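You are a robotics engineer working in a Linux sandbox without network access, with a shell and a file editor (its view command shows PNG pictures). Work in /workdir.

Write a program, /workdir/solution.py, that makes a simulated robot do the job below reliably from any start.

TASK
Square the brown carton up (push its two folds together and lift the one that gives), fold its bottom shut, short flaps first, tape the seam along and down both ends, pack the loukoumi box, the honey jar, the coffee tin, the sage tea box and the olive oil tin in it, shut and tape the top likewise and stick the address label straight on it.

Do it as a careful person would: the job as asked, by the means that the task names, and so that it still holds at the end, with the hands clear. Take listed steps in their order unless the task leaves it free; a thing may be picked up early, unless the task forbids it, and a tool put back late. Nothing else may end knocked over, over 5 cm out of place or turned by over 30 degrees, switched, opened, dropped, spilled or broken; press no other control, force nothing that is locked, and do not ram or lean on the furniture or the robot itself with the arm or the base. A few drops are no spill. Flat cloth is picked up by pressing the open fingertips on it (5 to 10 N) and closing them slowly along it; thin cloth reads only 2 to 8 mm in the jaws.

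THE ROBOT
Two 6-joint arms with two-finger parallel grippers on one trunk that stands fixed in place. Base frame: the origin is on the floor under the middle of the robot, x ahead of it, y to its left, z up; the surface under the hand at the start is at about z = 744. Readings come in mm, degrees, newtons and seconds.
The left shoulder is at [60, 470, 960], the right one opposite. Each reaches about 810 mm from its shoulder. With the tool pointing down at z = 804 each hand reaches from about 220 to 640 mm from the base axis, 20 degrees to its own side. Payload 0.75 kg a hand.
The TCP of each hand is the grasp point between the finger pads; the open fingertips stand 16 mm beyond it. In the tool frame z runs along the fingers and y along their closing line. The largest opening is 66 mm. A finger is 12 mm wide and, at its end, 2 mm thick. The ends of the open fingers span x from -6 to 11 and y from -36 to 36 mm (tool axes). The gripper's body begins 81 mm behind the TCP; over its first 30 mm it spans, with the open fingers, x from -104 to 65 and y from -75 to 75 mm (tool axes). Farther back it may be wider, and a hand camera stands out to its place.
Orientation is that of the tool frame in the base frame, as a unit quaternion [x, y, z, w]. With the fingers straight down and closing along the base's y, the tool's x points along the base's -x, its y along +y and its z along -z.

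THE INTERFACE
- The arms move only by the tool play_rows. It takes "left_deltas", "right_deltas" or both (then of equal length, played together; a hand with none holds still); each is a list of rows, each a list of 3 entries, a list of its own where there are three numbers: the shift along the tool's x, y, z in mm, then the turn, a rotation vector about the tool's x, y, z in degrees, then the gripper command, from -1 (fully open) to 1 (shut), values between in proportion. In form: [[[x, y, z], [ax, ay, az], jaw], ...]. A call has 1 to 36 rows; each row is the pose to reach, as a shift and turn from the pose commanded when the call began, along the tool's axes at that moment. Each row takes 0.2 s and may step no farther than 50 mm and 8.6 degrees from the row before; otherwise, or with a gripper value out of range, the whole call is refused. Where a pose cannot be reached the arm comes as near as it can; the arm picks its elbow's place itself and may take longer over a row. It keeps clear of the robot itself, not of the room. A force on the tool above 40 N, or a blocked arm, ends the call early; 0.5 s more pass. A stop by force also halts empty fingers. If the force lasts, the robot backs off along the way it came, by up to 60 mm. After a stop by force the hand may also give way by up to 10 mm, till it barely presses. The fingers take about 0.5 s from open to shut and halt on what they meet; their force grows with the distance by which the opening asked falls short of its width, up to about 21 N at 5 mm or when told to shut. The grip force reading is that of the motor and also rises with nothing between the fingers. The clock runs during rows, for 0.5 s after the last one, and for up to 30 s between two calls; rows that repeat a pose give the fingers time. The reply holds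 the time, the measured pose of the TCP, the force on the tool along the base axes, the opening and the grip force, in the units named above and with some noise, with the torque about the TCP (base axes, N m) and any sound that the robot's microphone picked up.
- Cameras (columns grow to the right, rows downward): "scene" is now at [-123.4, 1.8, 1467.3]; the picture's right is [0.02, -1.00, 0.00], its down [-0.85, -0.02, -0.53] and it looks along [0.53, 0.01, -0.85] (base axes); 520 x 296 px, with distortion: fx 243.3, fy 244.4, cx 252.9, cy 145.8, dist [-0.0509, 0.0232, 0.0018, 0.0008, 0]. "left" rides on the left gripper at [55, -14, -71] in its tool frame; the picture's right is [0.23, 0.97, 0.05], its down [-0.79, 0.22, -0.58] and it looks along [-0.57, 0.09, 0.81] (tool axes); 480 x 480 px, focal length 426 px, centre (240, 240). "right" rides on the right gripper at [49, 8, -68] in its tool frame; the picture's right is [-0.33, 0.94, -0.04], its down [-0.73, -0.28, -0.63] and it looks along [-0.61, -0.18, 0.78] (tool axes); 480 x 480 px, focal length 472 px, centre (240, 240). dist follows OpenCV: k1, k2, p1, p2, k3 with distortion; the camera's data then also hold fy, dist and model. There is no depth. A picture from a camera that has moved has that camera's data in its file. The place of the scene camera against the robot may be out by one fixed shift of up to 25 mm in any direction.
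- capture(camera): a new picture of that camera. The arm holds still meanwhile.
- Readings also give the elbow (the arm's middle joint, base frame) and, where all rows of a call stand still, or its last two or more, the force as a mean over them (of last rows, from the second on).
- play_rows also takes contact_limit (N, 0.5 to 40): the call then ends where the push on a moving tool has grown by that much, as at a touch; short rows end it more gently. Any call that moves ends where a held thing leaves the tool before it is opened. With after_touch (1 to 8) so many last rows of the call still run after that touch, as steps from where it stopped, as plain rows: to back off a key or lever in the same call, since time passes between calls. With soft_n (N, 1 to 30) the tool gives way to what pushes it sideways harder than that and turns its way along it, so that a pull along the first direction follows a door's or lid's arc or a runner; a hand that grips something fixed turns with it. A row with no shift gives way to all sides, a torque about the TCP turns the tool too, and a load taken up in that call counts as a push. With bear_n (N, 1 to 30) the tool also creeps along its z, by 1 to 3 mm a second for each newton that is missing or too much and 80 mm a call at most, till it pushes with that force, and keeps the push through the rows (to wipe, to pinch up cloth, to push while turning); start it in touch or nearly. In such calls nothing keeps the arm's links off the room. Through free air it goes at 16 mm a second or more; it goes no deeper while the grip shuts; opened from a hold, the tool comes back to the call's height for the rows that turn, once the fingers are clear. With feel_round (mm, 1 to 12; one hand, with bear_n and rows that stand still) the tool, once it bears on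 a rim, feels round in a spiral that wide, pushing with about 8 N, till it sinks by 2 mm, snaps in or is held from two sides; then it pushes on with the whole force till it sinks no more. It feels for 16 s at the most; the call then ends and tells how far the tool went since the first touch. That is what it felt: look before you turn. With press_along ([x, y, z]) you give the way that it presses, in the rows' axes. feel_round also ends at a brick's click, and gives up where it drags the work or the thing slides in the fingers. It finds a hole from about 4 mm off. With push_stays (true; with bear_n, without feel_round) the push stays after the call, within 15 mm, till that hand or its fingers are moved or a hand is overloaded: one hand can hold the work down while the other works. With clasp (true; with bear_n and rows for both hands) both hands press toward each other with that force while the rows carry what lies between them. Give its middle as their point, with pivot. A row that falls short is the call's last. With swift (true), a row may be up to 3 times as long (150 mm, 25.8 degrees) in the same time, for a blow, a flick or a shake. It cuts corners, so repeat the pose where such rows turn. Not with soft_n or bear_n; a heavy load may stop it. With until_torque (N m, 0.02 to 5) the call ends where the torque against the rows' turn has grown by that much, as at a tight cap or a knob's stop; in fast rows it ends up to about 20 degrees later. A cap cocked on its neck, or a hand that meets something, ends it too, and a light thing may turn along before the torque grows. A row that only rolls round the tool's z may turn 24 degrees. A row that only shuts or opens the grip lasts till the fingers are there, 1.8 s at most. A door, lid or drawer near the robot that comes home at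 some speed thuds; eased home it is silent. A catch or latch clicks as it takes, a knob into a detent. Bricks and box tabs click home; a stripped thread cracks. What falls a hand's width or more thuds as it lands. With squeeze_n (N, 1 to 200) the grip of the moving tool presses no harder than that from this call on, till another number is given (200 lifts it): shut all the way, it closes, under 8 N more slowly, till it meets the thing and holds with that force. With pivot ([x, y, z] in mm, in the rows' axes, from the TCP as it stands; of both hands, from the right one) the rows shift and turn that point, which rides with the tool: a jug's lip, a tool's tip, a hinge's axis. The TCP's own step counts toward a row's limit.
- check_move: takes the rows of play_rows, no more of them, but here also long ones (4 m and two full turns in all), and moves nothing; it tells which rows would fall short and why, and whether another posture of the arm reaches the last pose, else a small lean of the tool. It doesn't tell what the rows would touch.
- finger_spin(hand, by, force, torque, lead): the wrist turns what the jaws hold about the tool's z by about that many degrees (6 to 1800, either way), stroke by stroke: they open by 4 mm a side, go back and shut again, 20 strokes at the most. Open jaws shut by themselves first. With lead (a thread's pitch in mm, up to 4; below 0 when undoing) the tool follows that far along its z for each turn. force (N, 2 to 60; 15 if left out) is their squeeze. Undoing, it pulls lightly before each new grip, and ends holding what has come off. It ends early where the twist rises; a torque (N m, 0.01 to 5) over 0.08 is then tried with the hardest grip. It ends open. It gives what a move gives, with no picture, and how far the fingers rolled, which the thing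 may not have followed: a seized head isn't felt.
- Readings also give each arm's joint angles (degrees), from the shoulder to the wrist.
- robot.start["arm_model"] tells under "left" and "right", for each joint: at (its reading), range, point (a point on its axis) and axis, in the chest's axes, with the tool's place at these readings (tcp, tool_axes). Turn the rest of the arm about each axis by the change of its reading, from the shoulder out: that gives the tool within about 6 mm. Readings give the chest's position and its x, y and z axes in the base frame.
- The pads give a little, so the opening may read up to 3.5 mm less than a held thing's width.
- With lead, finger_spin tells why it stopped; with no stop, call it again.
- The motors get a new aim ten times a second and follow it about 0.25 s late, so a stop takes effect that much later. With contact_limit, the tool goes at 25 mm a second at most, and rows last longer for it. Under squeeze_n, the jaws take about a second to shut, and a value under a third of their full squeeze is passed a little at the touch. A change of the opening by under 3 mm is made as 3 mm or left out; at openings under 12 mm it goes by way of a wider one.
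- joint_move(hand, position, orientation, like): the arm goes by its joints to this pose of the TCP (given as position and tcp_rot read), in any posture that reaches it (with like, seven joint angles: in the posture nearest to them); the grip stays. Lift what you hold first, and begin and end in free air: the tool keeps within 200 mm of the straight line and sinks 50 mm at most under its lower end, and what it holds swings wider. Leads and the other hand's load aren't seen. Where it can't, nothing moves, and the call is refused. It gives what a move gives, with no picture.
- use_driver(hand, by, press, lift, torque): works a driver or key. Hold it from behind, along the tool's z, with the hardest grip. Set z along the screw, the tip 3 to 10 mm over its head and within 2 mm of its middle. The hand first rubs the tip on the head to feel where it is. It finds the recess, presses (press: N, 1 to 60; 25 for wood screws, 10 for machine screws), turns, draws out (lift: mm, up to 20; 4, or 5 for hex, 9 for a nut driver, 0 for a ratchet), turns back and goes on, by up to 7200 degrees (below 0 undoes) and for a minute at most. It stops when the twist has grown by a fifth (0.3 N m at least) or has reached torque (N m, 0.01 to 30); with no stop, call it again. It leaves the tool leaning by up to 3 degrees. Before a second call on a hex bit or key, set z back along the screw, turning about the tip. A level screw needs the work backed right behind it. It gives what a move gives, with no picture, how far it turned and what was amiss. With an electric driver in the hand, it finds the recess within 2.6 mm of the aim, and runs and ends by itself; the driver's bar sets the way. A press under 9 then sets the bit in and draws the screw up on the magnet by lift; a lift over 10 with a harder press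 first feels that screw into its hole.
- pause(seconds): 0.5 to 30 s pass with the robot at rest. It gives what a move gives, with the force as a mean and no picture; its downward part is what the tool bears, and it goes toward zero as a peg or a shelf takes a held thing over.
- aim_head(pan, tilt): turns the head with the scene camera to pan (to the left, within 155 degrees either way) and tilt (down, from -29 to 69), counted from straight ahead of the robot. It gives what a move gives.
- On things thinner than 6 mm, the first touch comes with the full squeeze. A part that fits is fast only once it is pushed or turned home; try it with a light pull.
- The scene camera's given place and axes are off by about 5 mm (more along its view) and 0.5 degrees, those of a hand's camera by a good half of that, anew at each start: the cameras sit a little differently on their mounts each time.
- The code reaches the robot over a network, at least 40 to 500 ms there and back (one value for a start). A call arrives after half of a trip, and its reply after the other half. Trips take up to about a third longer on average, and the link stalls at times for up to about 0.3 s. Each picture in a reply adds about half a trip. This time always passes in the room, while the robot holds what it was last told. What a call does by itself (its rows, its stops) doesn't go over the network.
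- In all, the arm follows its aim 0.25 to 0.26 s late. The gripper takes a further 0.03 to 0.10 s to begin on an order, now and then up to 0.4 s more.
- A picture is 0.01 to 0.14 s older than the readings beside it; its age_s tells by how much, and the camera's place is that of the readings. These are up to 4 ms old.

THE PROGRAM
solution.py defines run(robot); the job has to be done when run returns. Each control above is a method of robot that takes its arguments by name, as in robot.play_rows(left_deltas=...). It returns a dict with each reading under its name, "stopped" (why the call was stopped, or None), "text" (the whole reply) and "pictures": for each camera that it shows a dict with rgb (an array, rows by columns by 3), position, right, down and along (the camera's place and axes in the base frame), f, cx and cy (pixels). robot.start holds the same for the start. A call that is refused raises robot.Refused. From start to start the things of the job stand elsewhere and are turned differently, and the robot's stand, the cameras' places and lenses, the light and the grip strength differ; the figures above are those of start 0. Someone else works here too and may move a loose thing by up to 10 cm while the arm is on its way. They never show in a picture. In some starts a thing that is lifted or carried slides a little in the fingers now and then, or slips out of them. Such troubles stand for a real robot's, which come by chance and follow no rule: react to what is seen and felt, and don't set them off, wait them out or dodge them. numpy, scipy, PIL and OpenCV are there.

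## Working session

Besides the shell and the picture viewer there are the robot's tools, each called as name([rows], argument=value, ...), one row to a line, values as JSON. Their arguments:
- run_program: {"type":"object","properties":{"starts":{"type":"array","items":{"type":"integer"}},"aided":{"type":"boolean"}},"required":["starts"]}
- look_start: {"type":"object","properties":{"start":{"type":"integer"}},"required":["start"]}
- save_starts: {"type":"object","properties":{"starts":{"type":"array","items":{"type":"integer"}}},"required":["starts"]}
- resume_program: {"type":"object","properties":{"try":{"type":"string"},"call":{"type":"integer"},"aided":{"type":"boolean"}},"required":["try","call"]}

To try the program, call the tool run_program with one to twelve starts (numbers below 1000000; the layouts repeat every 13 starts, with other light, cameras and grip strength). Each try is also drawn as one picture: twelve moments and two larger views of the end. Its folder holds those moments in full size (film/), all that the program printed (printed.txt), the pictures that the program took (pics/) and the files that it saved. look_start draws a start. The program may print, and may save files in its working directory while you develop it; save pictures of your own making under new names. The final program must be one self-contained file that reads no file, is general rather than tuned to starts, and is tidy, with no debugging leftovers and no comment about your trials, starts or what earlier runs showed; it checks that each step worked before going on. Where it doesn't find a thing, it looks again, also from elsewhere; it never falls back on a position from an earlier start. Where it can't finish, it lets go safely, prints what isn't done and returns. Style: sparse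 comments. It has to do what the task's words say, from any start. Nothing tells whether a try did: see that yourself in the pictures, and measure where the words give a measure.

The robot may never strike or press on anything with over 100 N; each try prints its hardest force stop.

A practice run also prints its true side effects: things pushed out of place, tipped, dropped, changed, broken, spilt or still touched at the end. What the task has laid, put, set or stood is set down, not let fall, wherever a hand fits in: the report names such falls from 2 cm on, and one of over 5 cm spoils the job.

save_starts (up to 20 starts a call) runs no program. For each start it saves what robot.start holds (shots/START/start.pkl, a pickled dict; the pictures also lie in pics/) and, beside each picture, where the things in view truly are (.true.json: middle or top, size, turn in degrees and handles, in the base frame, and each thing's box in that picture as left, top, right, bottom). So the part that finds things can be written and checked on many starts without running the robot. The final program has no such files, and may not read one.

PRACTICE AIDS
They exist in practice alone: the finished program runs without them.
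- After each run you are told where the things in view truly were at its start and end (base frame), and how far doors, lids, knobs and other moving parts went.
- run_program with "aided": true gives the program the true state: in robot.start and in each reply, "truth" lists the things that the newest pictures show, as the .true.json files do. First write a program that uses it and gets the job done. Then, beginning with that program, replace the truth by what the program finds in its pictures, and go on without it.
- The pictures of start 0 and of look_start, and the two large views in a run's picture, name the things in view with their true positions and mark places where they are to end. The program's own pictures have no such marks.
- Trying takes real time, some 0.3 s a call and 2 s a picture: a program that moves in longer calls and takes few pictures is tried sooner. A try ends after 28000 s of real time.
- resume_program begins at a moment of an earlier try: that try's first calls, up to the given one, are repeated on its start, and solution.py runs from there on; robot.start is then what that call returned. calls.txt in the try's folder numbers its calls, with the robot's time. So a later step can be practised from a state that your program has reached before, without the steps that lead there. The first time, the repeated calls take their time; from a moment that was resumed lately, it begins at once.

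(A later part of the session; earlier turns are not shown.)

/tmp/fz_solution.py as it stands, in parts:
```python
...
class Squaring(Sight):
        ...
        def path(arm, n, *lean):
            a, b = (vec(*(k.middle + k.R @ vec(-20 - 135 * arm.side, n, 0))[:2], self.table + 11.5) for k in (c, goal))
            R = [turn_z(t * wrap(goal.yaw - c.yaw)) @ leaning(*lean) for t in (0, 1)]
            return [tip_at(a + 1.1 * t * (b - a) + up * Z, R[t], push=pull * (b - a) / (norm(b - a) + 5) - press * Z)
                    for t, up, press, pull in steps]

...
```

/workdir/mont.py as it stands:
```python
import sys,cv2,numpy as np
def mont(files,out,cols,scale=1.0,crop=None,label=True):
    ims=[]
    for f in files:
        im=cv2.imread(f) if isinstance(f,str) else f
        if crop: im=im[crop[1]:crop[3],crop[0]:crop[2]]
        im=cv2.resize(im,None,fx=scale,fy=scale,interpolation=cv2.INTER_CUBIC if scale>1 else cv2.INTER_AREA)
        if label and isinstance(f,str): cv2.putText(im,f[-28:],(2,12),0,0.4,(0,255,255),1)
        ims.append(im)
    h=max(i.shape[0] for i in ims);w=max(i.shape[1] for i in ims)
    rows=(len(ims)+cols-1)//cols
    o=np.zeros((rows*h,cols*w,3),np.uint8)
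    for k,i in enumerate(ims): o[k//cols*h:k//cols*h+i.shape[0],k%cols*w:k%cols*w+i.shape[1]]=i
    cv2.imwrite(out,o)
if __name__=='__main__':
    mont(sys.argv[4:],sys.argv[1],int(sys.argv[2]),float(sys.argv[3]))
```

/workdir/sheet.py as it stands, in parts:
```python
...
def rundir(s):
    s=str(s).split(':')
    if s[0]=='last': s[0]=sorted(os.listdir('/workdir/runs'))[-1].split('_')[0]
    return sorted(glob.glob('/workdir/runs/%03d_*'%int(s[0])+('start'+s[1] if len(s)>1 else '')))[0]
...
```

```bash
cd /workdir && cat src/plan.py src/motion.py
```

```text
# ---------------------------------------------------------------- planning

class Box:
    def __init__(self, p, R, size, touch=0.0):
        """touch: how far up from their tips the fingers may meet it."""
        self.p, self.R, self.half, self.touch = np.asarray(p, float), R, np.asarray(size, float) / 2, touch

    def rim(self):
        return self.p + (grid((-1, -.5, 0, .5, 1), (-1, 0, 1), [0]) * self.half) @ self.R.T


def touched(boxes, depth=15.0):
    return [Box(b.p, b.R, 2 * b.half, depth) for b in boxes]


def distance(p, boxes):
    return np.min([np.linalg.norm(np.maximum(np.abs((p - b.p) @ b.R) - b.half, 0), axis=-1) for b in boxes], 0)


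PLATFORM = Box((-150, 0, 730), np.eye(3), (670, 1470, 266))    # with the margin that the robot keeps from it
STRIDE = vec(.6, .6, .5, .2, .25, .15)                          # checks for each degree that a joint turns
FINGER_LEVELS = vec(1, 8, 16, 25, 36, 48, 61, 78)
PALM = [(x, y, -86, 14) for x in (-10, 10) for y in (-62, -38, -13, 13, 38, 62)] + \
       [(x, y, z, 17) for x, z in ((-91, -112), (-72, -120)) for y in (-9, 9)] + \
       [(-48, 0, -125, 14), (-10, 0, -116, 32), (0, 0, -155, 36), (0, 0, -200, 30)]


def hand_balls(arm, width):
    """Balls that fill the hand and its load: tool-frame centre, radius and distance from the fingertips."""
    balls = []
    for h in FINGER_LEVELS:
        r, wide = min(1 + 0.15 * h, 10), 22 if h > 70 else 6 + 0.35 * h
        balls += [(2 + x * (wide - r), y * (width / 2 + 0.1 * min(h, 61) + r), TIP - h, r, h)
                  for x in (-1, 1) for y in (-1, 1)]
    lens = arm.mount[0] - 11 * arm.mount[1][:, 2]
    rest = PALM + [(*lens, 15), (lens[0] - 20, lens[1], -86, 8)] + list(arm.held)
    return np.array(balls + [(*b, 999) for b in rest])


def arm_balls(arm, q, width):
    balls = hand_balls(arm, width)
    elbow, wrist, p, R = chain(arm.name, q)
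    t = np.linspace(0.12, 1, 8)[:, None]
    elbow, wrist = elbow[..., None, :], wrist[..., None, :]
    centres = np.concatenate([p[..., None, :] + balls[:, :3] @ np.swapaxes(R, -1, -2), wrist + t * (elbow - wrist),
                              elbow + t[:6:2] * (shoulder(arm.name) - elbow)], -2)
    return centres + arm.trim[6:9], np.r_[balls[:, 3], [30] * 7, [45] * 4], np.r_[balls[:, 4], [999] * 11]


def leaning(tilt, toward, roll=0):
    """Tool axes: fingers tilted from straight down toward a heading, camera below them when not rolled."""
    return turn_z(toward) @ turn_y(180 - tilt) @ turn_z(roll)


def back(way, by, up=0.0, jaw=None):
    return Way(way.p - by * way.R[:, 2] + up * Z, way.R, jaw)


class Planner(Rig):
    leeway, lenience, whim, mishaps = 6.0, 0.0, 0.0, ()

    def __init__(self, robot):
        super().__init__(robot)
        self.table, self.room = None, {}
        self.random = np.random.default_rng(0)

    def other(self, arm):
        return self.left if arm is self.right else self.right

    def obstacles(self):
        return sum(self.room.values(), [PLATFORM])

    def clearance(self, arm, q, boxes=(), width=None, mate=None):
        """The least gap between the arm at the postures q and the room, these boxes and the other arm."""
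        (c, as_read), r, level = arm_balls(arm, np.array([q, q - arm.trim[:6]]), arm.width if width is None else width)
        c, as_read = np.float32([c, as_read - arm.trim[6:9]])    # the robot avoids its body by its readings
        gap = (c[..., 2] - r - self.table)[..., level > 30].min(-1)
        for centres, b in [(as_read, PLATFORM), *product([c], [*self.obstacles(), *boxes])]:
            d = np.abs((centres - b.p.astype(np.float32)) @ b.R.astype(np.float32)) - b.half.astype(np.float32)
            out = np.maximum(d, 0)
            d = np.sqrt(np.einsum("...i,...i", out, out)) - r
            gap = np.minimum(gap, d[..., level > b.touch].min(-1))
        if mate is not False:
            other = self.other(arm)
            mate_q, mate_width = mate or (other.aim_q, other.width)
            k, s, _ = arm_balls(other, mate_q, mate_width)
            c, r, k, s = c[..., 8:, :], r[8:], k[..., 8:, :].astype(np.float32), s[8:]
            d = (c * c).sum(-1)[..., None] + (k * k).sum(-1)[..., None, :] - 2 * c @ np.swapaxes(k, -1, -2)
            gap = np.minimum(gap, ((np.sqrt(np.abs(d)) - s).min(-1) - r).min(-1) - 12)
        return gap

    def choose(self, arm, options, boxes=(), width=None, costs=0.0, room=15.0, least=2.0, mate=None, here=False):
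        """The best of several paths of equal length, and its postures.

        boxes may hold one list for each waypoint; with here, the path goes on from the arm's present posture."""
        expect(options, f"there is no place for the {arm.name} hand")
        p, R = np.array([[w.p for w in o] for o in options]), np.array([[w.R for w in o] for o in options])
        q = postures(arm.name, p - arm.trim[6:9], R)
        run = np.concatenate([np.broadcast_to(arm.aim_q, q[:, :, :1].shape), q], 2)
        steps = np.abs(np.diff(run, axis=2)).max(-1)
        slack, bent, elbow = margin(q - arm.trim[:6]).min(-1), np.abs(q[..., 4]).min(-1), q[..., 2].min(-1)
        score = 0.5 * np.minimum(slack - 10, 0) + 0.3 * np.minimum(bent - 25, 0) + 0.3 * np.minimum(elbow - 50, 0)
        score -= costs + 0.01 * steps.sum(-1) + 0.01 * np.abs(q[..., 3]).max(-1)
        score -= self.whim * self.random.exponential(size=len(options))
        score[(slack < 2.5) | (bent < 8) | (steps[..., 0 if here else 1:].max(-1, initial=0) > 75)] = -np.inf
        order = np.argsort(-score, axis=None)
        score, q = score.ravel(), q.reshape(-1, *q.shape[2:])
        order, best, nearest = order[np.isfinite(score[order])], (-np.inf, None), -np.inf
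        for first in range(0, len(order), 40):
            batch = order[first:first + 40]
            if score[batch[0]] <= best[0]:
                break
            if len(boxes) and isinstance(boxes[0], list):
                mates = [mate and (np.atleast_2d(mate[0])[min(k, len(np.atleast_2d(mate[0])) - 1)], mate[1])
                         for k in range(len(boxes))]
                gap = np.min([self.clearance(arm, q[batch, k], b, width, mates[k]) for k, b in enumerate(boxes)], 0)
            else:
                gap = self.clearance(arm, q[batch], boxes, width, mate).min(-1)
            total = np.where(gap >= least - self.lenience, score[batch] + np.minimum(gap - room, 0), -np.inf)
            nearest = max(nearest, gap.max())
            if total.max() > best[0]:
                best = total.max(), batch[total.argmax()], gap[total.argmax()]
        if best[1] is None:
            raise Trouble(f"there is no room for the {arm.name} hand ({nearest:.0f} mm)")
        self.rating = best[0], best[2]
        return options[best[1] % len(options)], q[best[1]]

    def route(self, arm, goal, boxes, width):
        """Postures that lead to the goal without a collision."""
        ends = np.array([arm.aim_q, goal])
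        gaps = self.clearance(arm, ends, boxes, width)

        def advance(a, b, room):
            """The last free posture on the straight way from a to b."""
            path = np.linspace(a, b, int(np.abs(b - a) @ STRIDE) + 2)
            need = np.minimum(room, (gaps - 2 + room / 20 * np.abs(path[:, None] - ends) @ STRIDE).min(1))
            twist = np.cumsum(np.abs(path[:, 4]) < 10) * abs(path[1, 3] - path[0, 3])
            for k in range(0, len(path), 40):
                bad = (self.clearance(arm, path[k:k + 40], boxes, width) < need[k:k + 40]) | (twist[k:k + 40] > 18)
                if bad.any():
                    return path[max(k + bad.argmax() - 4, 0)]
            return b

        def shortened(path, room):
            path = [path[0], *[q for a, b in zip(path, path[1:]) for q in np.linspace(a, b, 4)[1:]]]
            kept = [0]
            while kept[-1] < len(path) - 1:
                kept.append(next((k for k in range(len(path) - 1, kept[-1] + 1, -1)
                                  if advance(path[kept[-1]], path[k], room) is path[k]), kept[-1] + 1))
            return [path[k] for k in kept]

        for room, patience in ((25.0, 60), (14.0, 100), (6.0, 2000)):
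            if advance(arm.aim_q, goal, room) is goal:
                return list(ends)
            trees = [[ends[0]]], [[ends[1]]]
            for n in range(patience):
                share = np.clip(self.random.random() + 0.25 * self.random.normal(size=6), 0, 1)
                detour = self.random.normal((-6, -18, 0, 0, 0, 0), (15, 15, 18, 25, 30, 25))
                aim = ends[0] + (goal - ends[0]) * share + min(0.4 + n / 30, 1.6) * detour
                aim = np.clip(aim, LIMITS[:, 0] + 8, LIMITS[:, 1] - 8)
                for tree in trees[::1 if n % 2 else -1]:
                    branch = min(tree, key=lambda b: norm((b[-1] - aim) * STRIDE))
                    aim = advance(branch[-1], aim, room)
                    tree.append(branch + [aim])
                if trees[0][-1][-1] is trees[1][-1][-1]:
                    return shortened(shortened(trees[1][-1] + trees[0][-1][-2::-1], room)[::-1], room)
        raise Trouble(f"there is no free way for the {arm.name} arm")

    def travel(self, arm, goal, boxes=(), jaw=None, pace=1.0):
        """Goes to a posture by the joints, around what is in the way."""
        self.resume(arm)
        jaw = arm.aim.jaw if jaw is None else jaw
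        corners = self.route(arm, goal, boxes, max(arm.width, 33 * (1 - jaw)))
        rows = [(arm.aim, arm.aim_q, arm.trail, arm.sent)]
        for a, b in zip(corners, corners[1:]):
            _, _, p, R = chain(arm.name, np.linspace(a, b, 21))
            turn = max(norm(logm(u.T @ v)) for u, v in zip(R, R[1:]))
            shift = np.linalg.norm(np.diff(p, axis=0), axis=1).max()
            n = max(20 * shift / 35, 20 * turn / 5.8, np.abs(b - a).max() / 9)
            for q in np.linspace(a, b, int(n / pace) + 2)[1:]:
                _, _, p, R = chain(arm.name, q)
                way = Way(p + arm.trim[6:9], R, jaw)
                trail = np.clip(rows[-1][2] + (q - rows[-1][1]) / 0.15, -1, 1)
                rows.append((way, q, trail, arm.command(q, way, trail)))
        self.play({arm: rows}, {})
        if np.abs(arm.true_q - goal).max() > 30 or norm(arm.p - arm.aim.p) > 8 or norm(logm(arm.R.T @ arm.aim.R)) > 2.5:
            self.jump(arm, arm.aim.p, arm.aim.R, goal)
        arm.learn(0.5)

    def approach(self, arm, options, boxes=(), jaw=None, least=2.0, **how):
        """Chooses a path, if need be one that grazes something, and goes to its beginning; gives the rest of it."""
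        width = None if jaw is None else 33 * (1 - jaw)
        try:
            ways, q = self.choose(arm, options, boxes, width, least=least, **how)
        except Trouble:
            ways, q = self.choose(arm, options, boxes, width, least=least - self.leeway, **how)
        self.travel(arm, q[0], boxes[0] if len(boxes) and isinstance(boxes[0], list) else boxes, jaw)
        return ways[1:]

    def withdraw(self, arm, boxes):
        """Backs the hand straight out of whatever it is in."""
        paths, aim = [], arm.aim
        for rise, swerve in [(90, 0), *product((66, 45, 20, 0, -9), (0, 30, -30))]:
            out = sind(rise) * Z - cosd(rise) * turn_z(swerve) @ aim.R[:, 2]
            ways, gaps = [], [self.clearance(arm, arm.aim_q, boxes)]
            while gaps[-1] < 25 and len(ways) < 16:
                way = Way(aim.p + 14 * len(gaps) * out, aim.R)
                q = arm.solve(way.p, way.R, arm.aim_q, 2)
                if q is None:
                    break
                ways.append(way)
                gaps.append(self.clearance(arm, q, boxes))
            paths.append((sum(np.minimum(gaps, 3) - 3) + min(gaps[-1], 25) - abs(swerve) / 3, ways))
        self.move(arm, *max(paths, key=lambda path: path[0])[1], step=10)

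    def start_both(self, plans, boxes, jaw):
        """Brings both hands to the beginnings of their paths; gives the rest of these."""
        for arm, (_, q) in plans.items():
            if self.clearance(arm, q[0]) < min(15, self.clearance(arm, q[0], mate=False)) and arm is self.left:
                self.park(self.right, boxes)
            self.travel(arm, q[0], boxes, jaw)
        return {arm: ways[1:] for arm, (ways, _) in plans.items()}

    def park(self, arm, boxes=(), jaw=None):
        home = Way(vec(330, 480 * arm.side, 1040), DOWN)
        if norm(arm.aim.p - home.p) > 1:
            self.approach(arm, [[home]], boxes, jaw)

    def face(self, arm, eye, target, boxes=()):
        """Points the hand's camera at the target from about this place."""
        options, costs = [], []
        inward = unit((shoulder(arm.name) - eye) * [1, 1, 0])
        for shift in (0, 40, 80, 130, 200):
            for rise in (0, 50, -50):
                at = eye + shift * inward + rise * Z
                for roll in range(0, 360, 20):
                    R = frame(target - at, x=vec(.3, .9, .1)) @ turn_z(roll) @ arm.mount[1].T
                    options.append([Way(at - R @ arm.mount[0], R)])
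                    costs.append(0.15 * (shift + abs(rise)))
        self.approach(arm, options, boxes, None if arm.held else OPEN, costs=np.array(costs), room=35, least=15)
        return arm


# ---------------------------------------------------------------- motion

class Trouble(Exception):
    """A step did not work."""


def expect(holds, otherwise):
    if not holds:
        raise Trouble(otherwise)


SAG = vec(0, .17, .09, .75, .48, 1.5)          # degrees per N m of the arm's own weight
GIVE = vec(.7, .25, .2, .9, .7, 2.5)           # degrees per N m of outer load
RUB = vec(.12, .31, .39, .25, .25, .25)        # degrees by which a joint trails
RUB_LOAD = vec(0, .065, .03, 0, 0, 0)
OPEN, SHUT, TIP = -1.0, 1.0, 16.0
DOWN = frame(-Z, x=-X)
NO_PUSH = np.zeros(3)


def jaw_for(width):
    return float(np.clip(1 - width / 33.0, -1, 1))


class Way:
    """A waypoint: the TCP's true pose, the jaw command and the force to exert there."""

    def __init__(self, p, R, jaw=None, push=NO_PUSH):
        self.p, self.R, self.jaw, self.push = np.asarray(p, float), R, jaw, np.asarray(push, float)


def tip_at(point, R, jaw=None, push=NO_PUSH):
    return Way(point - TIP * R[:, 2], R, jaw, push)


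class Arm:
    adrift = False  # DEV
    def __init__(self, name, start):
        self.name, self.side = name, SIDE[name]
        self.trim = np.zeros(len(SPREAD))
        self.read(start)
        camera, (p, R) = View(start["pictures"][name]), self.told
        self.mount = R.T @ (camera.p - p), R.T @ camera.R
        self.aim, self.aim_q = Way(self.p, self.R, OPEN), self.q.copy()
        self.sent, self.adrift, self.gripped = self.told, True, False
        self.trail, self.bias, self.rub = np.zeros(6), np.zeros(6), RUB.copy()
        self.load, self.load_at, self.push_at, self.held = 0.0, np.zeros(3), np.zeros(3), []

    def read(self, reply):
        n = self.name
        q = np.delete(reply[n + "_joint angles"], 2)
        _, _, p, R = chain(n, q)
        self.told = vec(*reply[n + "_position"]), Rotation.from_quat(reply[n + "_tcp_rot"]).as_matrix()
        self.q = q + joint_step(n, q, np.r_[self.told[0] - p, logm(self.told[1] @ R.T)])
        self.true_q = self.q + joint_error(self.trim, own_weight(n, self.q))
        _, _, p, self.R = chain(n, self.true_q)
        self.p = p + self.trim[6:9]
        self.force, self.width = vec(*reply[n + "_ft_force"]), reply[n + "_grip_width"]

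    @property
    def tip(self):
        return self.p + TIP * self.R[:, 2]

    def solve(self, p, R, near=None, slack=1.0):
        """The posture for this pose that is nearest to near, if it is within the limits."""
        qs = postures(self.name, p - self.trim[6:9], R)
        if near is not None:
            qs = sorted(qs, key=lambda q: np.abs(wrap(q - near)).sum())[:1]
        qs = [q for q in qs if margin(q - self.trim[:6]) >= slack]
        return qs[0] if qs else None

    def learn(self, share):
        """Makes up from now on for a share of what the joints have just missed their aim by."""
        gap = np.r_[self.aim.p - self.p, logm(self.aim.R @ self.R.T)]
        miss = np.clip(joint_step(self.name, self.q, gap), -1.2, 1.2)
        self.bias = np.clip(self.bias + share / 2 * miss, -1.2, 1.2)
        self.rub = np.clip(self.rub + share / 2 * miss * self.trail, 0, 1.5)

    def command(self, q, way, trail):
        """The pose to ask for so that the soft joints come to rest at q."""
        weight = own_weight(self.name, q)
        outer = torques(self.name, q, way.p + way.R @ self.load_at, -self.load * Z)
        outer -= torques(self.name, q, way.p + way.R @ self.push_at, way.push)
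        asked = q - joint_error(self.trim, weight) - SAG * weight - GIVE * outer + self.bias
        asked += (self.rub + RUB_LOAD * np.abs(weight + outer)) * trail
        return chain(self.name, np.clip(asked, LIMITS[:, 0] + 0.3, LIMITS[:, 1] - 0.3))[2:]


def stop_of(reply):
    return reply["stopped"] or next((key for key in reply if "out of reach" in key), None)


class Rig:
    def __init__(self, robot):
        self.robot = robot
        self.left, self.right = Arm("left", robot.start), Arm("right", robot.start)
        self.arms = (self.left, self.right)

    def call(self, name, **args):
        try:
            reply = getattr(self.robot, name)(**args)
        except self.robot.Refused as why:
            raise Trouble(f"{name} was refused: {why}")
        for arm in self.arms if "left_position" in reply else ():
            arm.read(reply)
            if stop_of(reply):
                arm.sent, arm.adrift = arm.told, True
        return reply

    def jump(self, arm, p, R, q=None):
        """Goes by the joints, through free air."""
        q = arm.solve(p, R) if q is None else q
        if q is None:
            raise Trouble(f"a place is out of the {arm.name} hand's reach")
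        way = Way(p, R, arm.aim.jaw)
        trail = np.clip(arm.trail + (q - arm.aim_q) / 0.15, -1, 1)
        self.send(arm, (way, q, trail, arm.command(q, way, trail)))

    def send(self, arm, row):
        _, q, _, (p, R) = row
        reply = self.call("joint_move", hand=arm.name, position=p.tolist(), like=np.insert(q, 2, 0).tolist(),
                          orientation=Rotation.from_matrix(R).as_quat().tolist())
        if not stop_of(reply):
            arm.aim, arm.aim_q, arm.trail, arm.sent, arm.adrift = *row, False
        self.check(reply, [arm])

    def resume(self, arm):
        """A stop leaves the commanded pose known only roughly, till a move by the joints sets it."""
        if arm.adrift:
            with suppress(Trouble):
                self.jump(arm, arm.aim.p, arm.aim.R, arm.aim_q)

    def check(self, reply, arms):
        if stop_of(reply):
            for arm in arms:
                arm.aim, arm.aim_q = Way(arm.p, arm.R, arm.aim.jaw), arm.true_q
            raise Trouble(f"a move ended early ({stop_of(reply).split(';')[0]})")

    def move(self, arm, *ways, **how):
        self.move_both({arm: ways}, **how)

    def move_both(self, paths, step=25.0, turn=6.0, free=False, **options):
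        """Straight lines through the waypoints, which the hands reach together; free: they end touching nothing."""
        for arm in paths:
            self.resume(arm)
        rows = {arm: [(arm.aim, arm.aim_q, arm.trail, arm.sent)] for arm in paths}
        for k in range(max(map(len, paths.values()))):
            legs = {arm: (rows[arm][-1][0], ways[min(k, len(ways) - 1)]) for arm, ways in paths.items()}
            n = max(max(norm(b.p - a.p) / step, norm(logm(a.R.T @ b.R)) / turn, norm(b.push - a.push) / 3, 1)
                    for a, b in legs.values())
            n = int(np.ceil(n - 1e-6))
            for arm, (a, b) in legs.items():
                spin = logm(a.R.T @ b.R)
                for t in np.arange(1, n + 1) / n:
                    way = Way(a.p + t * (b.p - a.p), a.R @ expm(t * spin), a.jaw if b.jaw is None else b.jaw,
                              a.push + t * (b.push - a.push))
                    _, before, trail, _ = rows[arm][-1]
                    q = arm.solve(way.p, way.R, before)
                    if q is None or np.abs(q - before).max() > 45:
                        raise Trouble(f"a place is out of the {arm.name} hand's reach")
                    trail = np.clip(trail + (q - before) / 0.15, -1, 1)
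                    rows[arm].append((way, q, trail, arm.command(q, way, trail)))
        self.play(rows, options)
        for arm in paths if free else ():
            arm.learn(0.85)

    def play(self, rows, options):
        k = 1
        while k < len(next(iter(rows.values()))):
            steps = [(r, r[k][3][0] - r[k - 1][3][0], logm(r[k - 1][3][1].T @ r[k][3][1])) for r in rows.values()]
            if all(norm(shift) < 48 and norm(turn) < 8.3 for _, shift, turn in steps):
                k += 1
                continue
            for r, shift, turn in steps:
                p, R = r[k - 1][3]
                r.insert(k, (*r[k][:3], (p + shift / 2, R @ expm(turn / 2))))
        total, first = len(next(iter(rows.values()))), 1
        while first < total:
            end = first + 1
            while end < min(total, first + 36) and all(
                    norm(logm(arm.sent[1].T @ r[end][3][1])) < 150 for arm, r in rows.items()):
                end += 1
            deltas = {}
            for arm, r in rows.items():
                p0, R0 = arm.sent
                deltas[arm.name + "_deltas"] = [[(R0.T @ (p - p0)).tolist(), logm(R0.T @ R).tolist(), way.jaw]
                                                for way, _, _, (p, R) in r[first:end]]
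            resting = {arm: (arm.aim, arm.aim_q, arm.trail, arm.sent) for arm in self.arms if not arm.adrift}
            reply = self.call("play_rows", **deltas, **options)
            gave = re.search(r"row (\d+).*held thing left", reply["stopped"] or "")
            if gave and not any(arm.gripped for arm in rows):
                # A flap that gives way between the fingers ends the call like a lost load.
                end = min(end, first + int(gave[1]))
                for arm, row in {**resting, **{arm: r[end - 1] for arm, r in rows.items()}}.items():
                    self.send(arm, row)
            else:
                for arm, r in rows.items():
                    arm.aim, arm.aim_q, arm.trail, sent = r[end - 1]
                    arm.sent = arm.told if stop_of(reply) else sent
                self.check(reply, rows)
            first = end

    def jaws(self, arm, jaw, rows=3, **options):
        arm.gripped = False
        self.move(arm, *[Way(arm.aim.p, arm.aim.R, jaw, arm.aim.push)] * rows, **options)

    def grasp(self, arm, name, width, slack, squeeze=200):
        self.jaws(arm, SHUT, 7, squeeze_n=squeeze)
        expect(abs(arm.width - width) < slack, f"missed the {name}")
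        arm.gripped = True

    def look(self, arm=None):
        camera = arm.name if arm else "scene"
        return View(self.call("capture", camera=camera)["pictures"][camera], arm)
```

```bash
cd /workdir && cat runs/140_start227/printed.txt | head -30; python3 pp.py 140:227 l 50 140; cat pp.py; cat src/carton.py
```

```text
Once more, as the carton does not stay square.
Once more, as there is no room for the left hand (-14 mm).
Once more, as the carton is not as expected.
Once more, as the carton is not as expected.
Once more, as the carton is not as expected.
Once more, as the carton is not as expected.
Once more, as the carton is not as expected.
Stopped, as the carton is not as expected. Not done: shutting and taping its bottom, taping the bottom's other end, packing, shutting and taping its top, taping the top's other end, sticking the label on straight.
51r@133 53r@139 55r@142 57r@145 59s@150 64s@209 67s@223 68l@224 69r@224 72s@234 84s@259 85l@259 88s@270 89l@270 90r@271 94s@288 95l@289 96r@290 104l@315 106r@319 110s@332 113s@342 127s@365 128l@365 129r@366 132s@376 133l@377 134r@378
"""pp.py RUN:start cols scale n... : pictures of a final run by call number (no n: list)"""
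import sys,cv2,numpy as np,os,glob,json
from mont import mont
from sheet import rundir
d=rundir(sys.argv[1]);F=sorted(glob.glob(d+'/pics/*.png'),key=lambda f:int(os.path.basename(f).split('_')[0]))[3:]
C=[l.split() for l in open(d+'/calls.txt') if l.split()[-1]=='capture'];P={int(c[0]):(f,float(c[1])) for c,f in zip(C,F)}
if sys.argv[2]=='l':
    print(*[f"{n}{f.split('_')[-1][0]}@{t:.0f}" for n,(f,t) in P.items() if int(sys.argv[3])<=n<=int(sys.argv[4])]);sys.exit()
ims=[]
for n in map(int,sys.argv[4:]):
    n=min(P,key=lambda k:abs(k-n));f=P[n][0];im=cv2.imread(f);j=json.load(open(f[:-3]+'json'));R=np.column_stack([j[k] for k in('right','down','along')])
    if 'scene' not in f: im=np.rot90(im,int(np.round(np.degrees(np.arctan2(R[2,0],-R[2,1]))/90))).copy()
    else:
        q=(np.array(eval(os.environ.get('AT','[400,-150,850]')))-j['position'])@R;u=q[:2]/q[2]*j['f']+[j['cx'],j['cy']];w=int(j['f']*float(os.environ.get('Z',0.75)))
        im=cv2.resize(cv2.getRectSubPix(im.copy(),(w,w),tuple(u)),(480,480),interpolation=cv2.INTER_CUBIC)
    im=(255*(im/255.)**0.75).astype(np.uint8);cv2.putText(im,str(n),(3,26),0,1,(0,255,255),2);ims.append(im)
mont(ims,'/workdir/v/a.png',int(sys.argv[2]),float(sys.argv[3]))


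# ---------------------------------------------------------------- the carton

LONG, SHORT, FLAP, BOARD = 240.0, 160.0, 81.0, 4.0
FRONT, RIGHT, BACK, LEFT = range(4)
HEAD, FOOT = -1, 1


class Carton:
    """p is the front wall's middle; the axes run to the right, from head to foot and toward the back wall.

    The head is the end that is being worked on: first the bottom, then the top."""

    def __init__(self, p, R, opening, flaps=None):
        self.p, self.R, self.opening = np.asarray(p, float), R, opening
        self.flaps = dict(flaps or {(wall, end): 0.0 for wall in range(4) for end in (HEAD, FOOT)})

    def but(self, flaps=None, opening=None):
        return Carton(self.p, self.R, self.opening if opening is None else opening, {**self.flaps, **(flaps or {})})

    def folded(self, front, short, rear):
        return self.but({(wall, HEAD): angle for wall, angle in enumerate((front, short, rear, short))})

    def moved(self, middle, turn=np.eye(3)):
        return Carton(middle + turn @ (self.p - self.middle), turn @ self.R, self.opening, self.flaps)

    def half_turned(self):
        """The same carton, with its walls named from the other side."""
        return Carton(self.p + SHORT * self.across, self.R * [-1, 1, -1], self.opening,
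                      {((wall + 2) % 4, end): f for (wall, end), f in self.flaps.items()})

    def upended(self):
        """The same carton, with its other end named the head."""
        return Carton(self.p + SHORT * self.across, self.R * [1, -1, -1], 180 - self.opening,
                      {((2 - wall) % 4, -end): f for (wall, end), f in self.flaps.items()})

    @property
    def head(self):
        return [self.flaps[wall, HEAD] for wall in range(4)]

    @property
    def yaw(self):
        return heading(self.R[:, 0])

    @property
    def stand(self):
        """The height of its middle when it stands on its foot."""
        return 52.5 if self.flaps[FRONT, FOOT] > 45 else 131.5

    @property
    def lying(self):
        return abs(self.R[2, 1]) < 0.5

    @property
    def across(self):
        return self.R @ vec(cosd(self.opening), 0, sind(self.opening))

    @property
    def middle(self):
        return self.p + SHORT / 2 * self.across

    def wall(self, wall):
        """The middle of a wall's inner face, the way along it, its outward normal, its length and its height."""
        a, d = self.R[:, 0], self.across
        along = (a, d, -a, -d)[wall]
        p = self.middle + (-SHORT * d, LONG * a, SHORT * d, -LONG * a)[wall] / 2
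        return p, along, np.cross(self.R[:, 1], along), (LONG, SHORT)[wall % 2], (101.0, 93.0)[wall % 2]

    def flap(self, wall, end, angle=None):
        """The middle of a flap's crease, the way along the crease, the way to its edge and its outward normal."""
        p, along, out, _, height = self.wall(wall)
        f, up = self.flaps[wall, end] if angle is None else angle, end * self.R[:, 1]
        return p + BOARD / 2 * out + height / 2 * up, along, up * cosd(f) - out * sind(f), out * cosd(f) + up * sind(f)

    def boards(self):
        boards = {}
        for wall in range(4):
            p, along, out, length, height = self.wall(wall)
            boards[wall] = Box(p + BOARD / 2 * out, np.column_stack([along, self.R[:, 1], out]),
                               (length, height, BOARD))
            for end in (HEAD, FOOT):
                p, along, way, out = self.flap(wall, end)
                boards[wall, end] = Box(p + FLAP / 2 * way, np.column_stack([along, way, out]),
                                        (length - 8, FLAP, BOARD))
        return boards

    def boxes(self, *touch, depth=15.0):
        return [Box(b.p, b.R, 2 * b.half, depth * (key in touch)) for key, b in self.boards().items()]


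CYLINDERS = ("honey jar", "coffee tin")


class Thing:
    """p is its middle; its length lies along yaw, and so does its top if it has toppled.

    For the tape gun, toppled is the angle by which it has rolled over."""

    def __init__(self, name, p, yaw, size, toppled=0):
        self.name, self.p, self.yaw, self.size = name, np.asarray(p, float), yaw, np.asarray(size, float)
        self.toppled, self.round = toppled, name in CYLINDERS and not toppled

    def at(self, p, yaw):
        return Thing(self.name, p, yaw, self.size, self.toppled)

    def upright(self):
        h, *base = self.size
        standing = Thing(self.name, self.p + (h - base[1]) / 2 * Z, self.yaw, (max(base), min(base), h))
        return standing if self.toppled else self

    def box(self):
        return Box(self.p, turn_z(self.yaw), self.size * (vec(.9, .9, 1) if self.round else 1))
```

```bash
cd /workdir && Z=0.8 AT='[420,-150,800]' python3 pp.py 140:227 4 0.75 59 64 67 72 84 85 88 89 90 94 95 96; sed -n 60,100p runs/140_start227/calls.txt | cut -c1-120 | tr '\n' ';'; ls runs/140_start227 runs/140_start227/film
```

```text
60 169.9 s joint_move;61 171.1 s joint_move;62 206.8 s play_rows;63 209.0 s play_rows;64 209.4 s capture;65 217.9 s play_rows;66 222.8 s play_rows;67 223.2 s capture;68 223.8 s capture;69 224.4 s capture;70 229.9 s play_rows;71 233.3 s play_rows;72 233.7 s capture;73 236.3 s play_rows;74 238.1 s play_rows;75 239.4 s play_rows;76 240.5 s play_rows;77 241.7 s play_rows;78 242.8 s play_rows;79 243.9 s play_rows;80 244.9 s play_rows;81 246.0 s play_rows;82 250.2 s play_rows;83 258.3 s play_rows;84 258.6 s capture;85 259.2 s capture;86 265.1 s play_rows;87 269.5 s play_rows;88 269.9 s capture;89 270.4 s capture;90 271.0 s capture;91 274.7 s play_rows;92 282.4 s play_rows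;93 287.9 s play_rows;94 288.3 s capture;95 288.9 s capture;96 289.5 s capture;97 291.8 s play_rows;98 293.1 s play_rows;99 294.8 s play_rows;100 302.8 s play_rows;runs/140_start227:
calls.txt
film
film.png
pics
printed.txt
solution.py

runs/140_start227/film:
00_0s.png
01_81s.png
02_207s.png
03_332s.png
04_525s.png
05_625s.png
06_721s.png
07_816s.png
08_919s.png
09_947s.png
10_1005s.png
11_1054s.png
```

View /workdir/v/a.png

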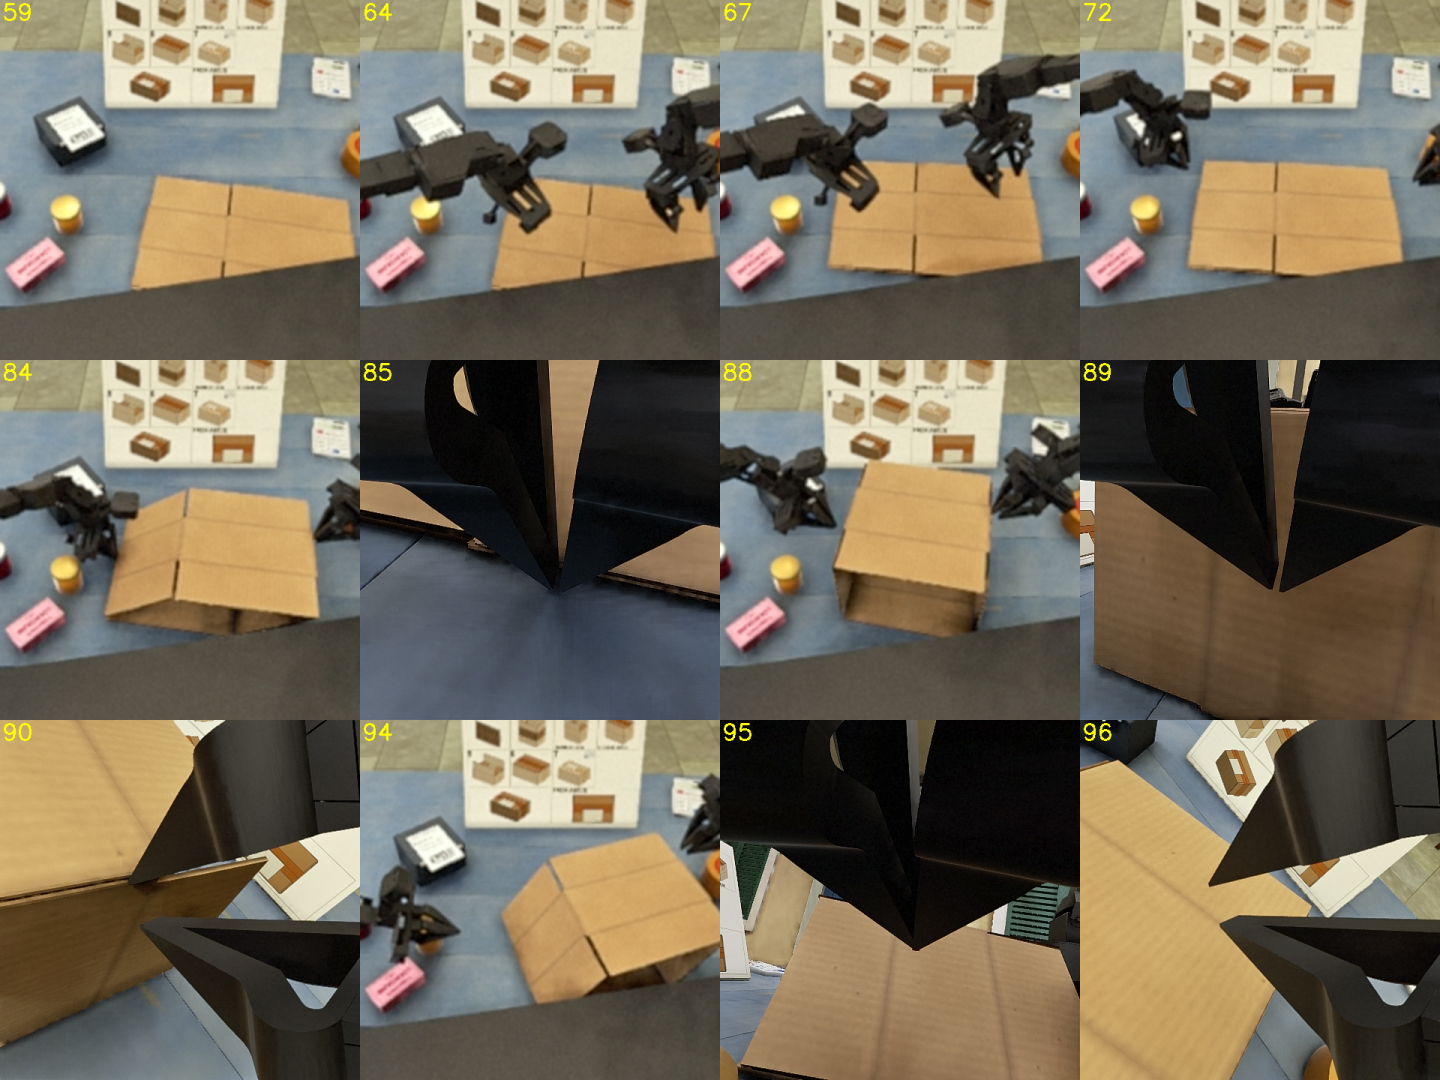

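```bash
cd /workdir && cat > cmp1.py <<'E'
import sys,cv2,numpy as np,os,glob,json
from mont import mont
from sheet import rundir
ims=[]
for r in sys.argv[1:]:
    d=rundir(r);F=sorted(glob.glob(d+'/pics/*.png'),key=lambda f:int(os.path.basename(f).split('_')[0]))[3:]
    C=[l.split() for l in open(d+'/calls.txt') if l.split()[-1]=='capture'];P=[(int(c[0]),f,float(c[1])) for c,f in zip(C,F)]
    L=[l.split() for l in open(d+'/calls.txt')]
    # the first long run of play_rows after the survey = unfolding
    gaps=[(b[0]-a[0],i+1) for i,(a,b) in enumerate(zip(P,P[1:])) if a[0]>58]
    i=next(i for g,i in gaps if g>=8)
    S=[k for k in range(i,len(P)) if 'scene' in P[k][1]][:3]
    sel=[S[1]]+[k for k in range(S[1],S[2]) if 'right' in P[k][1]][:1]+[S[2]]
    for k in sel:
        n,f,t=P[k];im=cv2.imread(f);j=json.load(open(f[:-3]+'json'));R=np.column_stack([j[k] for k in('right','down','along')])
        if 'scene' not in f: im=np.rot90(im,int(np.round(np.degrees(np.arctan2(R[2,0],-R[2,1]))/90))).copy()
        else:
            q=(np.array([420,-150,800])-j['position'])@R;u=q[:2]/q[2]*j['f']+[j['cx'],j['cy']];w=int(j['f']*0.7)
            im=cv2.resize(cv2.getRectSubPix(im.copy(),(w,w),tuple(u)),(480,480),interpolation=cv2.INTER_CUBIC)
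        im=(255*(im/255.)**0.75).astype(np.uint8);cv2.putText(im,f"{r} {n}",(3,26),0,1,(0,255,255),2);ims.append(im)
mont(ims,'/workdir/v/a.png',6,0.62)
E
python3 cmp1.py 140:227 138:214 140:221 140:222 140:223 140:224 140:225 140:228 140:233 138:213
```

```text
(no output)
```

View /workdir/v/a.png

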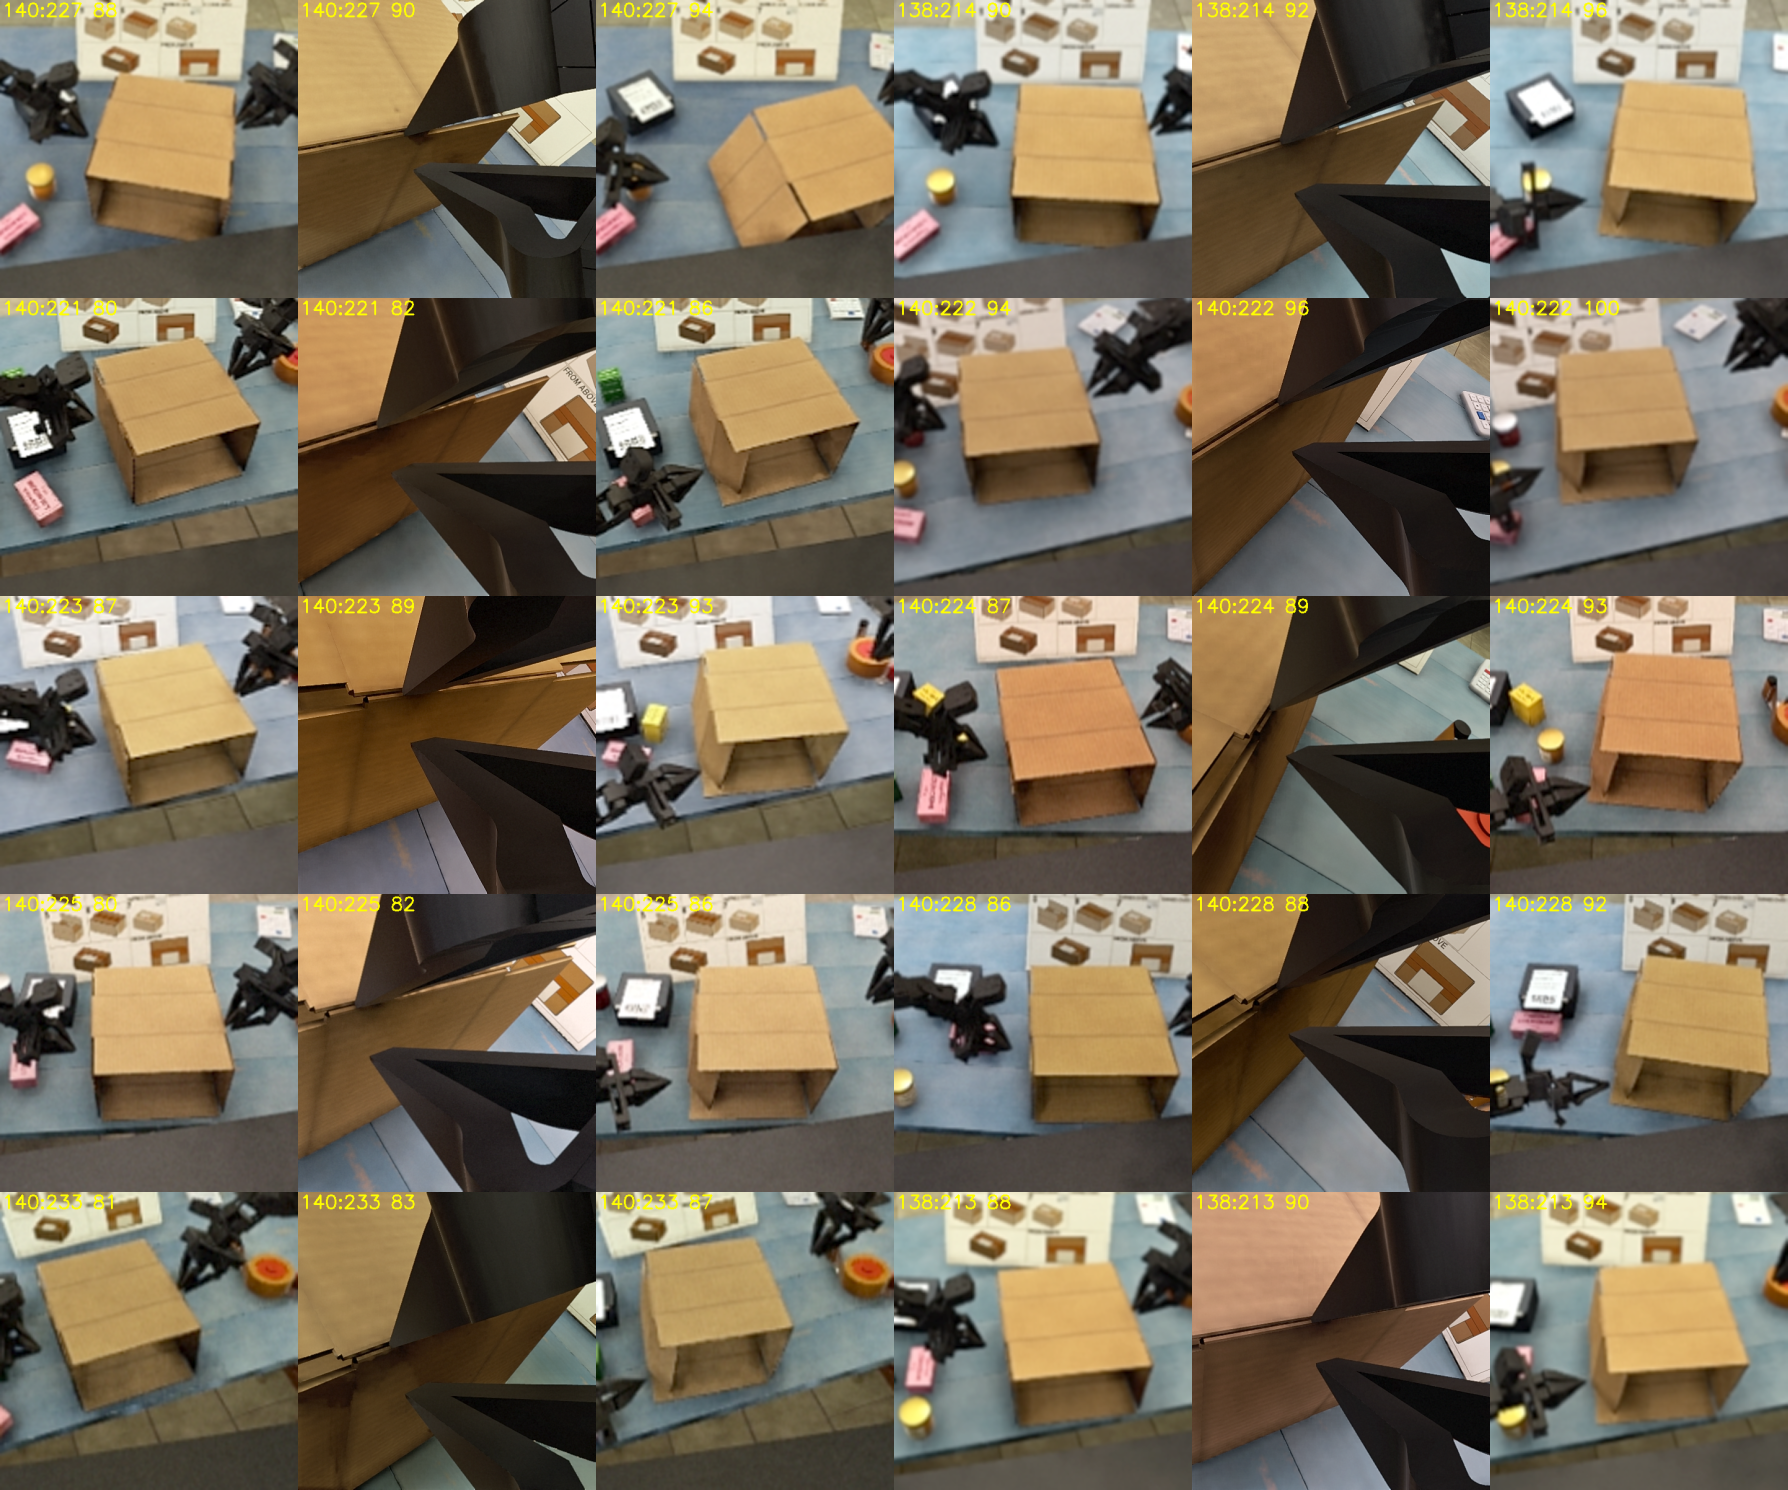

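```bash
cd /workdir && python3 pp.py 140:227 l 134 200; Z=0.8 AT='[420,-150,800]' python3 pp.py 140:227 4 0.7 110 113 127 132 145 152 156 160 165 170 175 180; cat src/turn.py
```

```text
134r@378 143l@405 145r@408 149s@422 152s@433 166s@455 167l@456 170s@467 171l@468 172r@468 177s@491 178r@491 182s@509 187s@525 188r@526 194s@539 195l@540 196r@540 198s@544


# ---------------------------------------------------------------- moving the carton

FACING = -92.0


class Handling(Squaring):
    clasp = 7

    def stand_up(self, spot):
        """Takes the lying carton by its upper flap and stands it on its foot."""
        c, arm = self.carton, self.right
        start, goal = c.middle, vec(*spot[:2], self.table + c.stand - 1)

        def turn(t):
            return turn_z(t * wrap(FACING - c.yaw)) @ rot(c.R[:, 0], -90 * t)

        def carried(w, t, high=True):
            at = start + t * (goal - start)
            return Way((vec(*at[:2], self.table + 170) if high else at) + turn(t) @ (w.p - start), turn(t) @ w.R)

        def hold(s, slant, flip, dip=0):
            crease, along, way, out = c.flap(BACK, HEAD, -dip)
            return tip_at(crease + s * along + 45 * way, frame(rot(out, slant) @ -way, y=flip * out))

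        options, costs = [], []
        for s, slant, flip, dip in product((0, 25, -25), range(-10, 61, 10), (1, -1), (0, 12, 24)):
            w, first = hold(s, slant, flip), back(hold(s, slant, flip, dip), 0, 15 - 0.9 * dip)
            down, clear = carried(w, 1, False), (55 + 10 * sind(slant)) / cosd(slant)
            options.append([back(first, clear, 85), back(first, clear), back(first, 20), hold(s, slant, flip, dip),
                            *[carried(w, t) for t in np.linspace(dip / 90, 1, 7)], down, back(down, 75)])
            costs.append(0.05 * abs(s) + 0.03 * abs(slant - 25) + 0.1 * dip)
        self.park(self.left, c.boxes())
        ways = self.approach(arm, options, [c.boxes()] * 2 + [[]] * 11, OPEN, costs=np.array(costs), room=8)
        self.check_carton()
        self.move(arm, *ways[:3], step=12)
        self.jaws(arm, SHUT, 4)
        self.carton, self.guesses = c.moved(goal + Z, turn(1)), [c]
        self.move(arm, *ways[3:-2], step=14, turn=4)
        self.move(arm, ways[-2], step=7)
        self.see_carton(4)

    def let_go_of_flap(self):
        self.jaws(self.right, jaw_for(40))
        self.move(self.right, back(self.right.aim, 75))
        self.see_carton()

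    def lay_over(self):
        """Clasps the end walls with the fingertips and lays the carton on its side, its foot toward the robot."""
        c = self.carton
        a, n, turn = c.R[:, 0], c.R[:, 2], rot(c.R[:, 0], -90)
        steps = [(0, 40, 145, 0), (0, 12, 131.5, 0), (0, 0, 131.5, 0), (0, 0, 131.5, 11),
                 *[(t, 0, 172, 11) for t in np.linspace(0, 1, 5)], (1, 0, 83, 11), (1, 0, 84, 0), (1, 40, 110, 0)]

        def way(arm, roll, t, out, height, push):
            inward, M = -c.wall(LEFT if arm is self.left else RIGHT)[2], rot(a, -90 * t)
            R = rot(np.cross(Z, inward), 5) @ M @ leaning(90, heading(inward), roll)
            at = vec(*c.middle[:2], self.table + height) + M @ (-(124 + out) * inward - 48 * n + 18 * Z)
            return Way(at - R @ vec(2, 0, TIP), R, jaw_for(24), push * M @ inward)

        paths = {arm: self.approach(arm, [[way(arm, roll, *s) for s in steps] for roll in range(0, 360, 15)],
                                    [c.boxes()] + [[]] * (len(steps) - 1), jaw_for(24)) for arm in self.arms}
        self.check_carton()
        self.carton, self.guesses = c.moved(vec(*c.middle[:2], self.table + 84), turn).upended(), [c]
        self.move_both(paths, step=8, turn=5)
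        self.see_carton()

    def plan_slide(self, hold, shift, by):
        """Paths on which the open hands clasp the carton by opposite walls or corners and move it."""
        c, plans, merit = self.carton, {}, 0.15 * abs(by) + 3 * len(hold)
        merit -= (len(hold) == 1) * 0.02 * (self.clasp - 7) * abs(shift @ c.wall(hold[0])[1])
        steps = [(0, 35, 65, 0), (0, 25, 0, 0), (0, 0, 0, 0),
                 *[(t, 0, 0, self.clasp) for t in (0, *np.linspace(0, 1, 5), 1)],
                 (1, 0, 0, 0), (1, 25, 0, 0), (1, 35, 65, 0)]
        slants = ((0, 0), (0, 40), (-10, 20), (10, 20), (-22, 0), (22, 0)) if len(hold) == 2 else ((0, 0),)
        leans = [(tilt, roll, *slant) for tilt, roll, slant in product((3, 14, 25, 40, 55, 68), (0, 180), slants)]
        costs = np.array([0.1 * abs(skew) + 0.06 * follow for _, _, skew, follow in leans])
        stages = [c.moved(c.middle + t * shift, turn_z(t * by)) for t, *_ in steps]
        for arm, walls in zip(self.arms, (hold, [(wall + 2) % 4 for wall in hold])):
            outward = sum(c.wall(wall)[2] for wall in walls)
            edge = sum(c.wall(wall)[0] - c.middle for wall in walls) + BOARD * outward

            def way(tilt, roll, skew, follow, t, out, up, push):
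                M, skew = turn_z(t * by), skew + np.clip(by, -follow, follow) * (0.5 - t)
                inward, out = M @ unit(-outward), out + 6 * cosd(tilt) + max(0, 0.6 * (19 - tilt))
                at = c.middle + t * shift + M @ edge + 33 * (len(hold) - 1) * turn_z(-skew) @ inward - out * inward
                return tip_at(at + (up + 22 - 0.3 * tilt) * Z, leaning(tilt, heading(inward) + skew, roll), OPEN,
                              -push * M @ unit(edge))

            boxes = [stage.boxes(*walls, *product(walls, (HEAD, FOOT)), depth=65) for stage in stages]
            plans[arm] = self.choose(arm, [[way(*lean, *s) for s in steps] for lean in leans], boxes, 66, costs,
                                     room=8, mate=False)
            merit += self.rating[0]
        return merit, by, plans

    def slide(self, spot, by):
        """Moves the carton to the spot and turns it by as much of the angle as the hands can in one go."""
        c, found = self.carton, []
        shift = vec(*(spot - c.middle)[:2], 0)
        holds = [[wall, (wall + 1) % 4][:n] for wall in range(4) for n in (1, 2)]
        for turn, hold in product(np.sign(by) * np.arange(min(abs(by), 90), min(abs(by), 10) - 0.1, -10), holds):
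            askew = wrap(heading(sum(c.wall(wall)[2] for wall in hold)) + turn / 2 - 112)
            if abs(askew) + abs(turn) / 2 < 30 + 20 * len(hold):
                with suppress(Trouble):
                    found.append(self.plan_slide(hold, shift, turn))
        expect(found, "there is no way to move the carton")
        _, turn, plans = max(found, key=lambda f: f[0] + 3 * (f[1] == by))
        paths = self.start_both(plans, c.boxes(), OPEN)
        self.check_carton()
        self.carton, self.guesses = c.moved(c.middle + shift, turn_z(turn)), [c]
        self.move_both(paths, step=12)
        now = self.see_carton()
        missing = norm(now.middle - c.middle - shift) + 2 * abs(wrap(now.yaw - c.yaw - turn))
        if missing > 6 + norm(shift) / 2 + abs(turn):
            self.clasp = min(self.clasp + 3, 18)

    def place(self, spot, slack=12, facing=FACING):
        """Brings the standing carton to the spot, its front wall toward the robot."""
        for _ in range(9 + int(self.leeway)):
            by = wrap(facing - self.carton.yaw - 60) + 60
            if abs(by) < 2 + slack / 6 and norm((spot - self.carton.middle)[:2]) < slack:
                return
            self.slide(spot, by)
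        raise Trouble("the carton does not get to its place")
```

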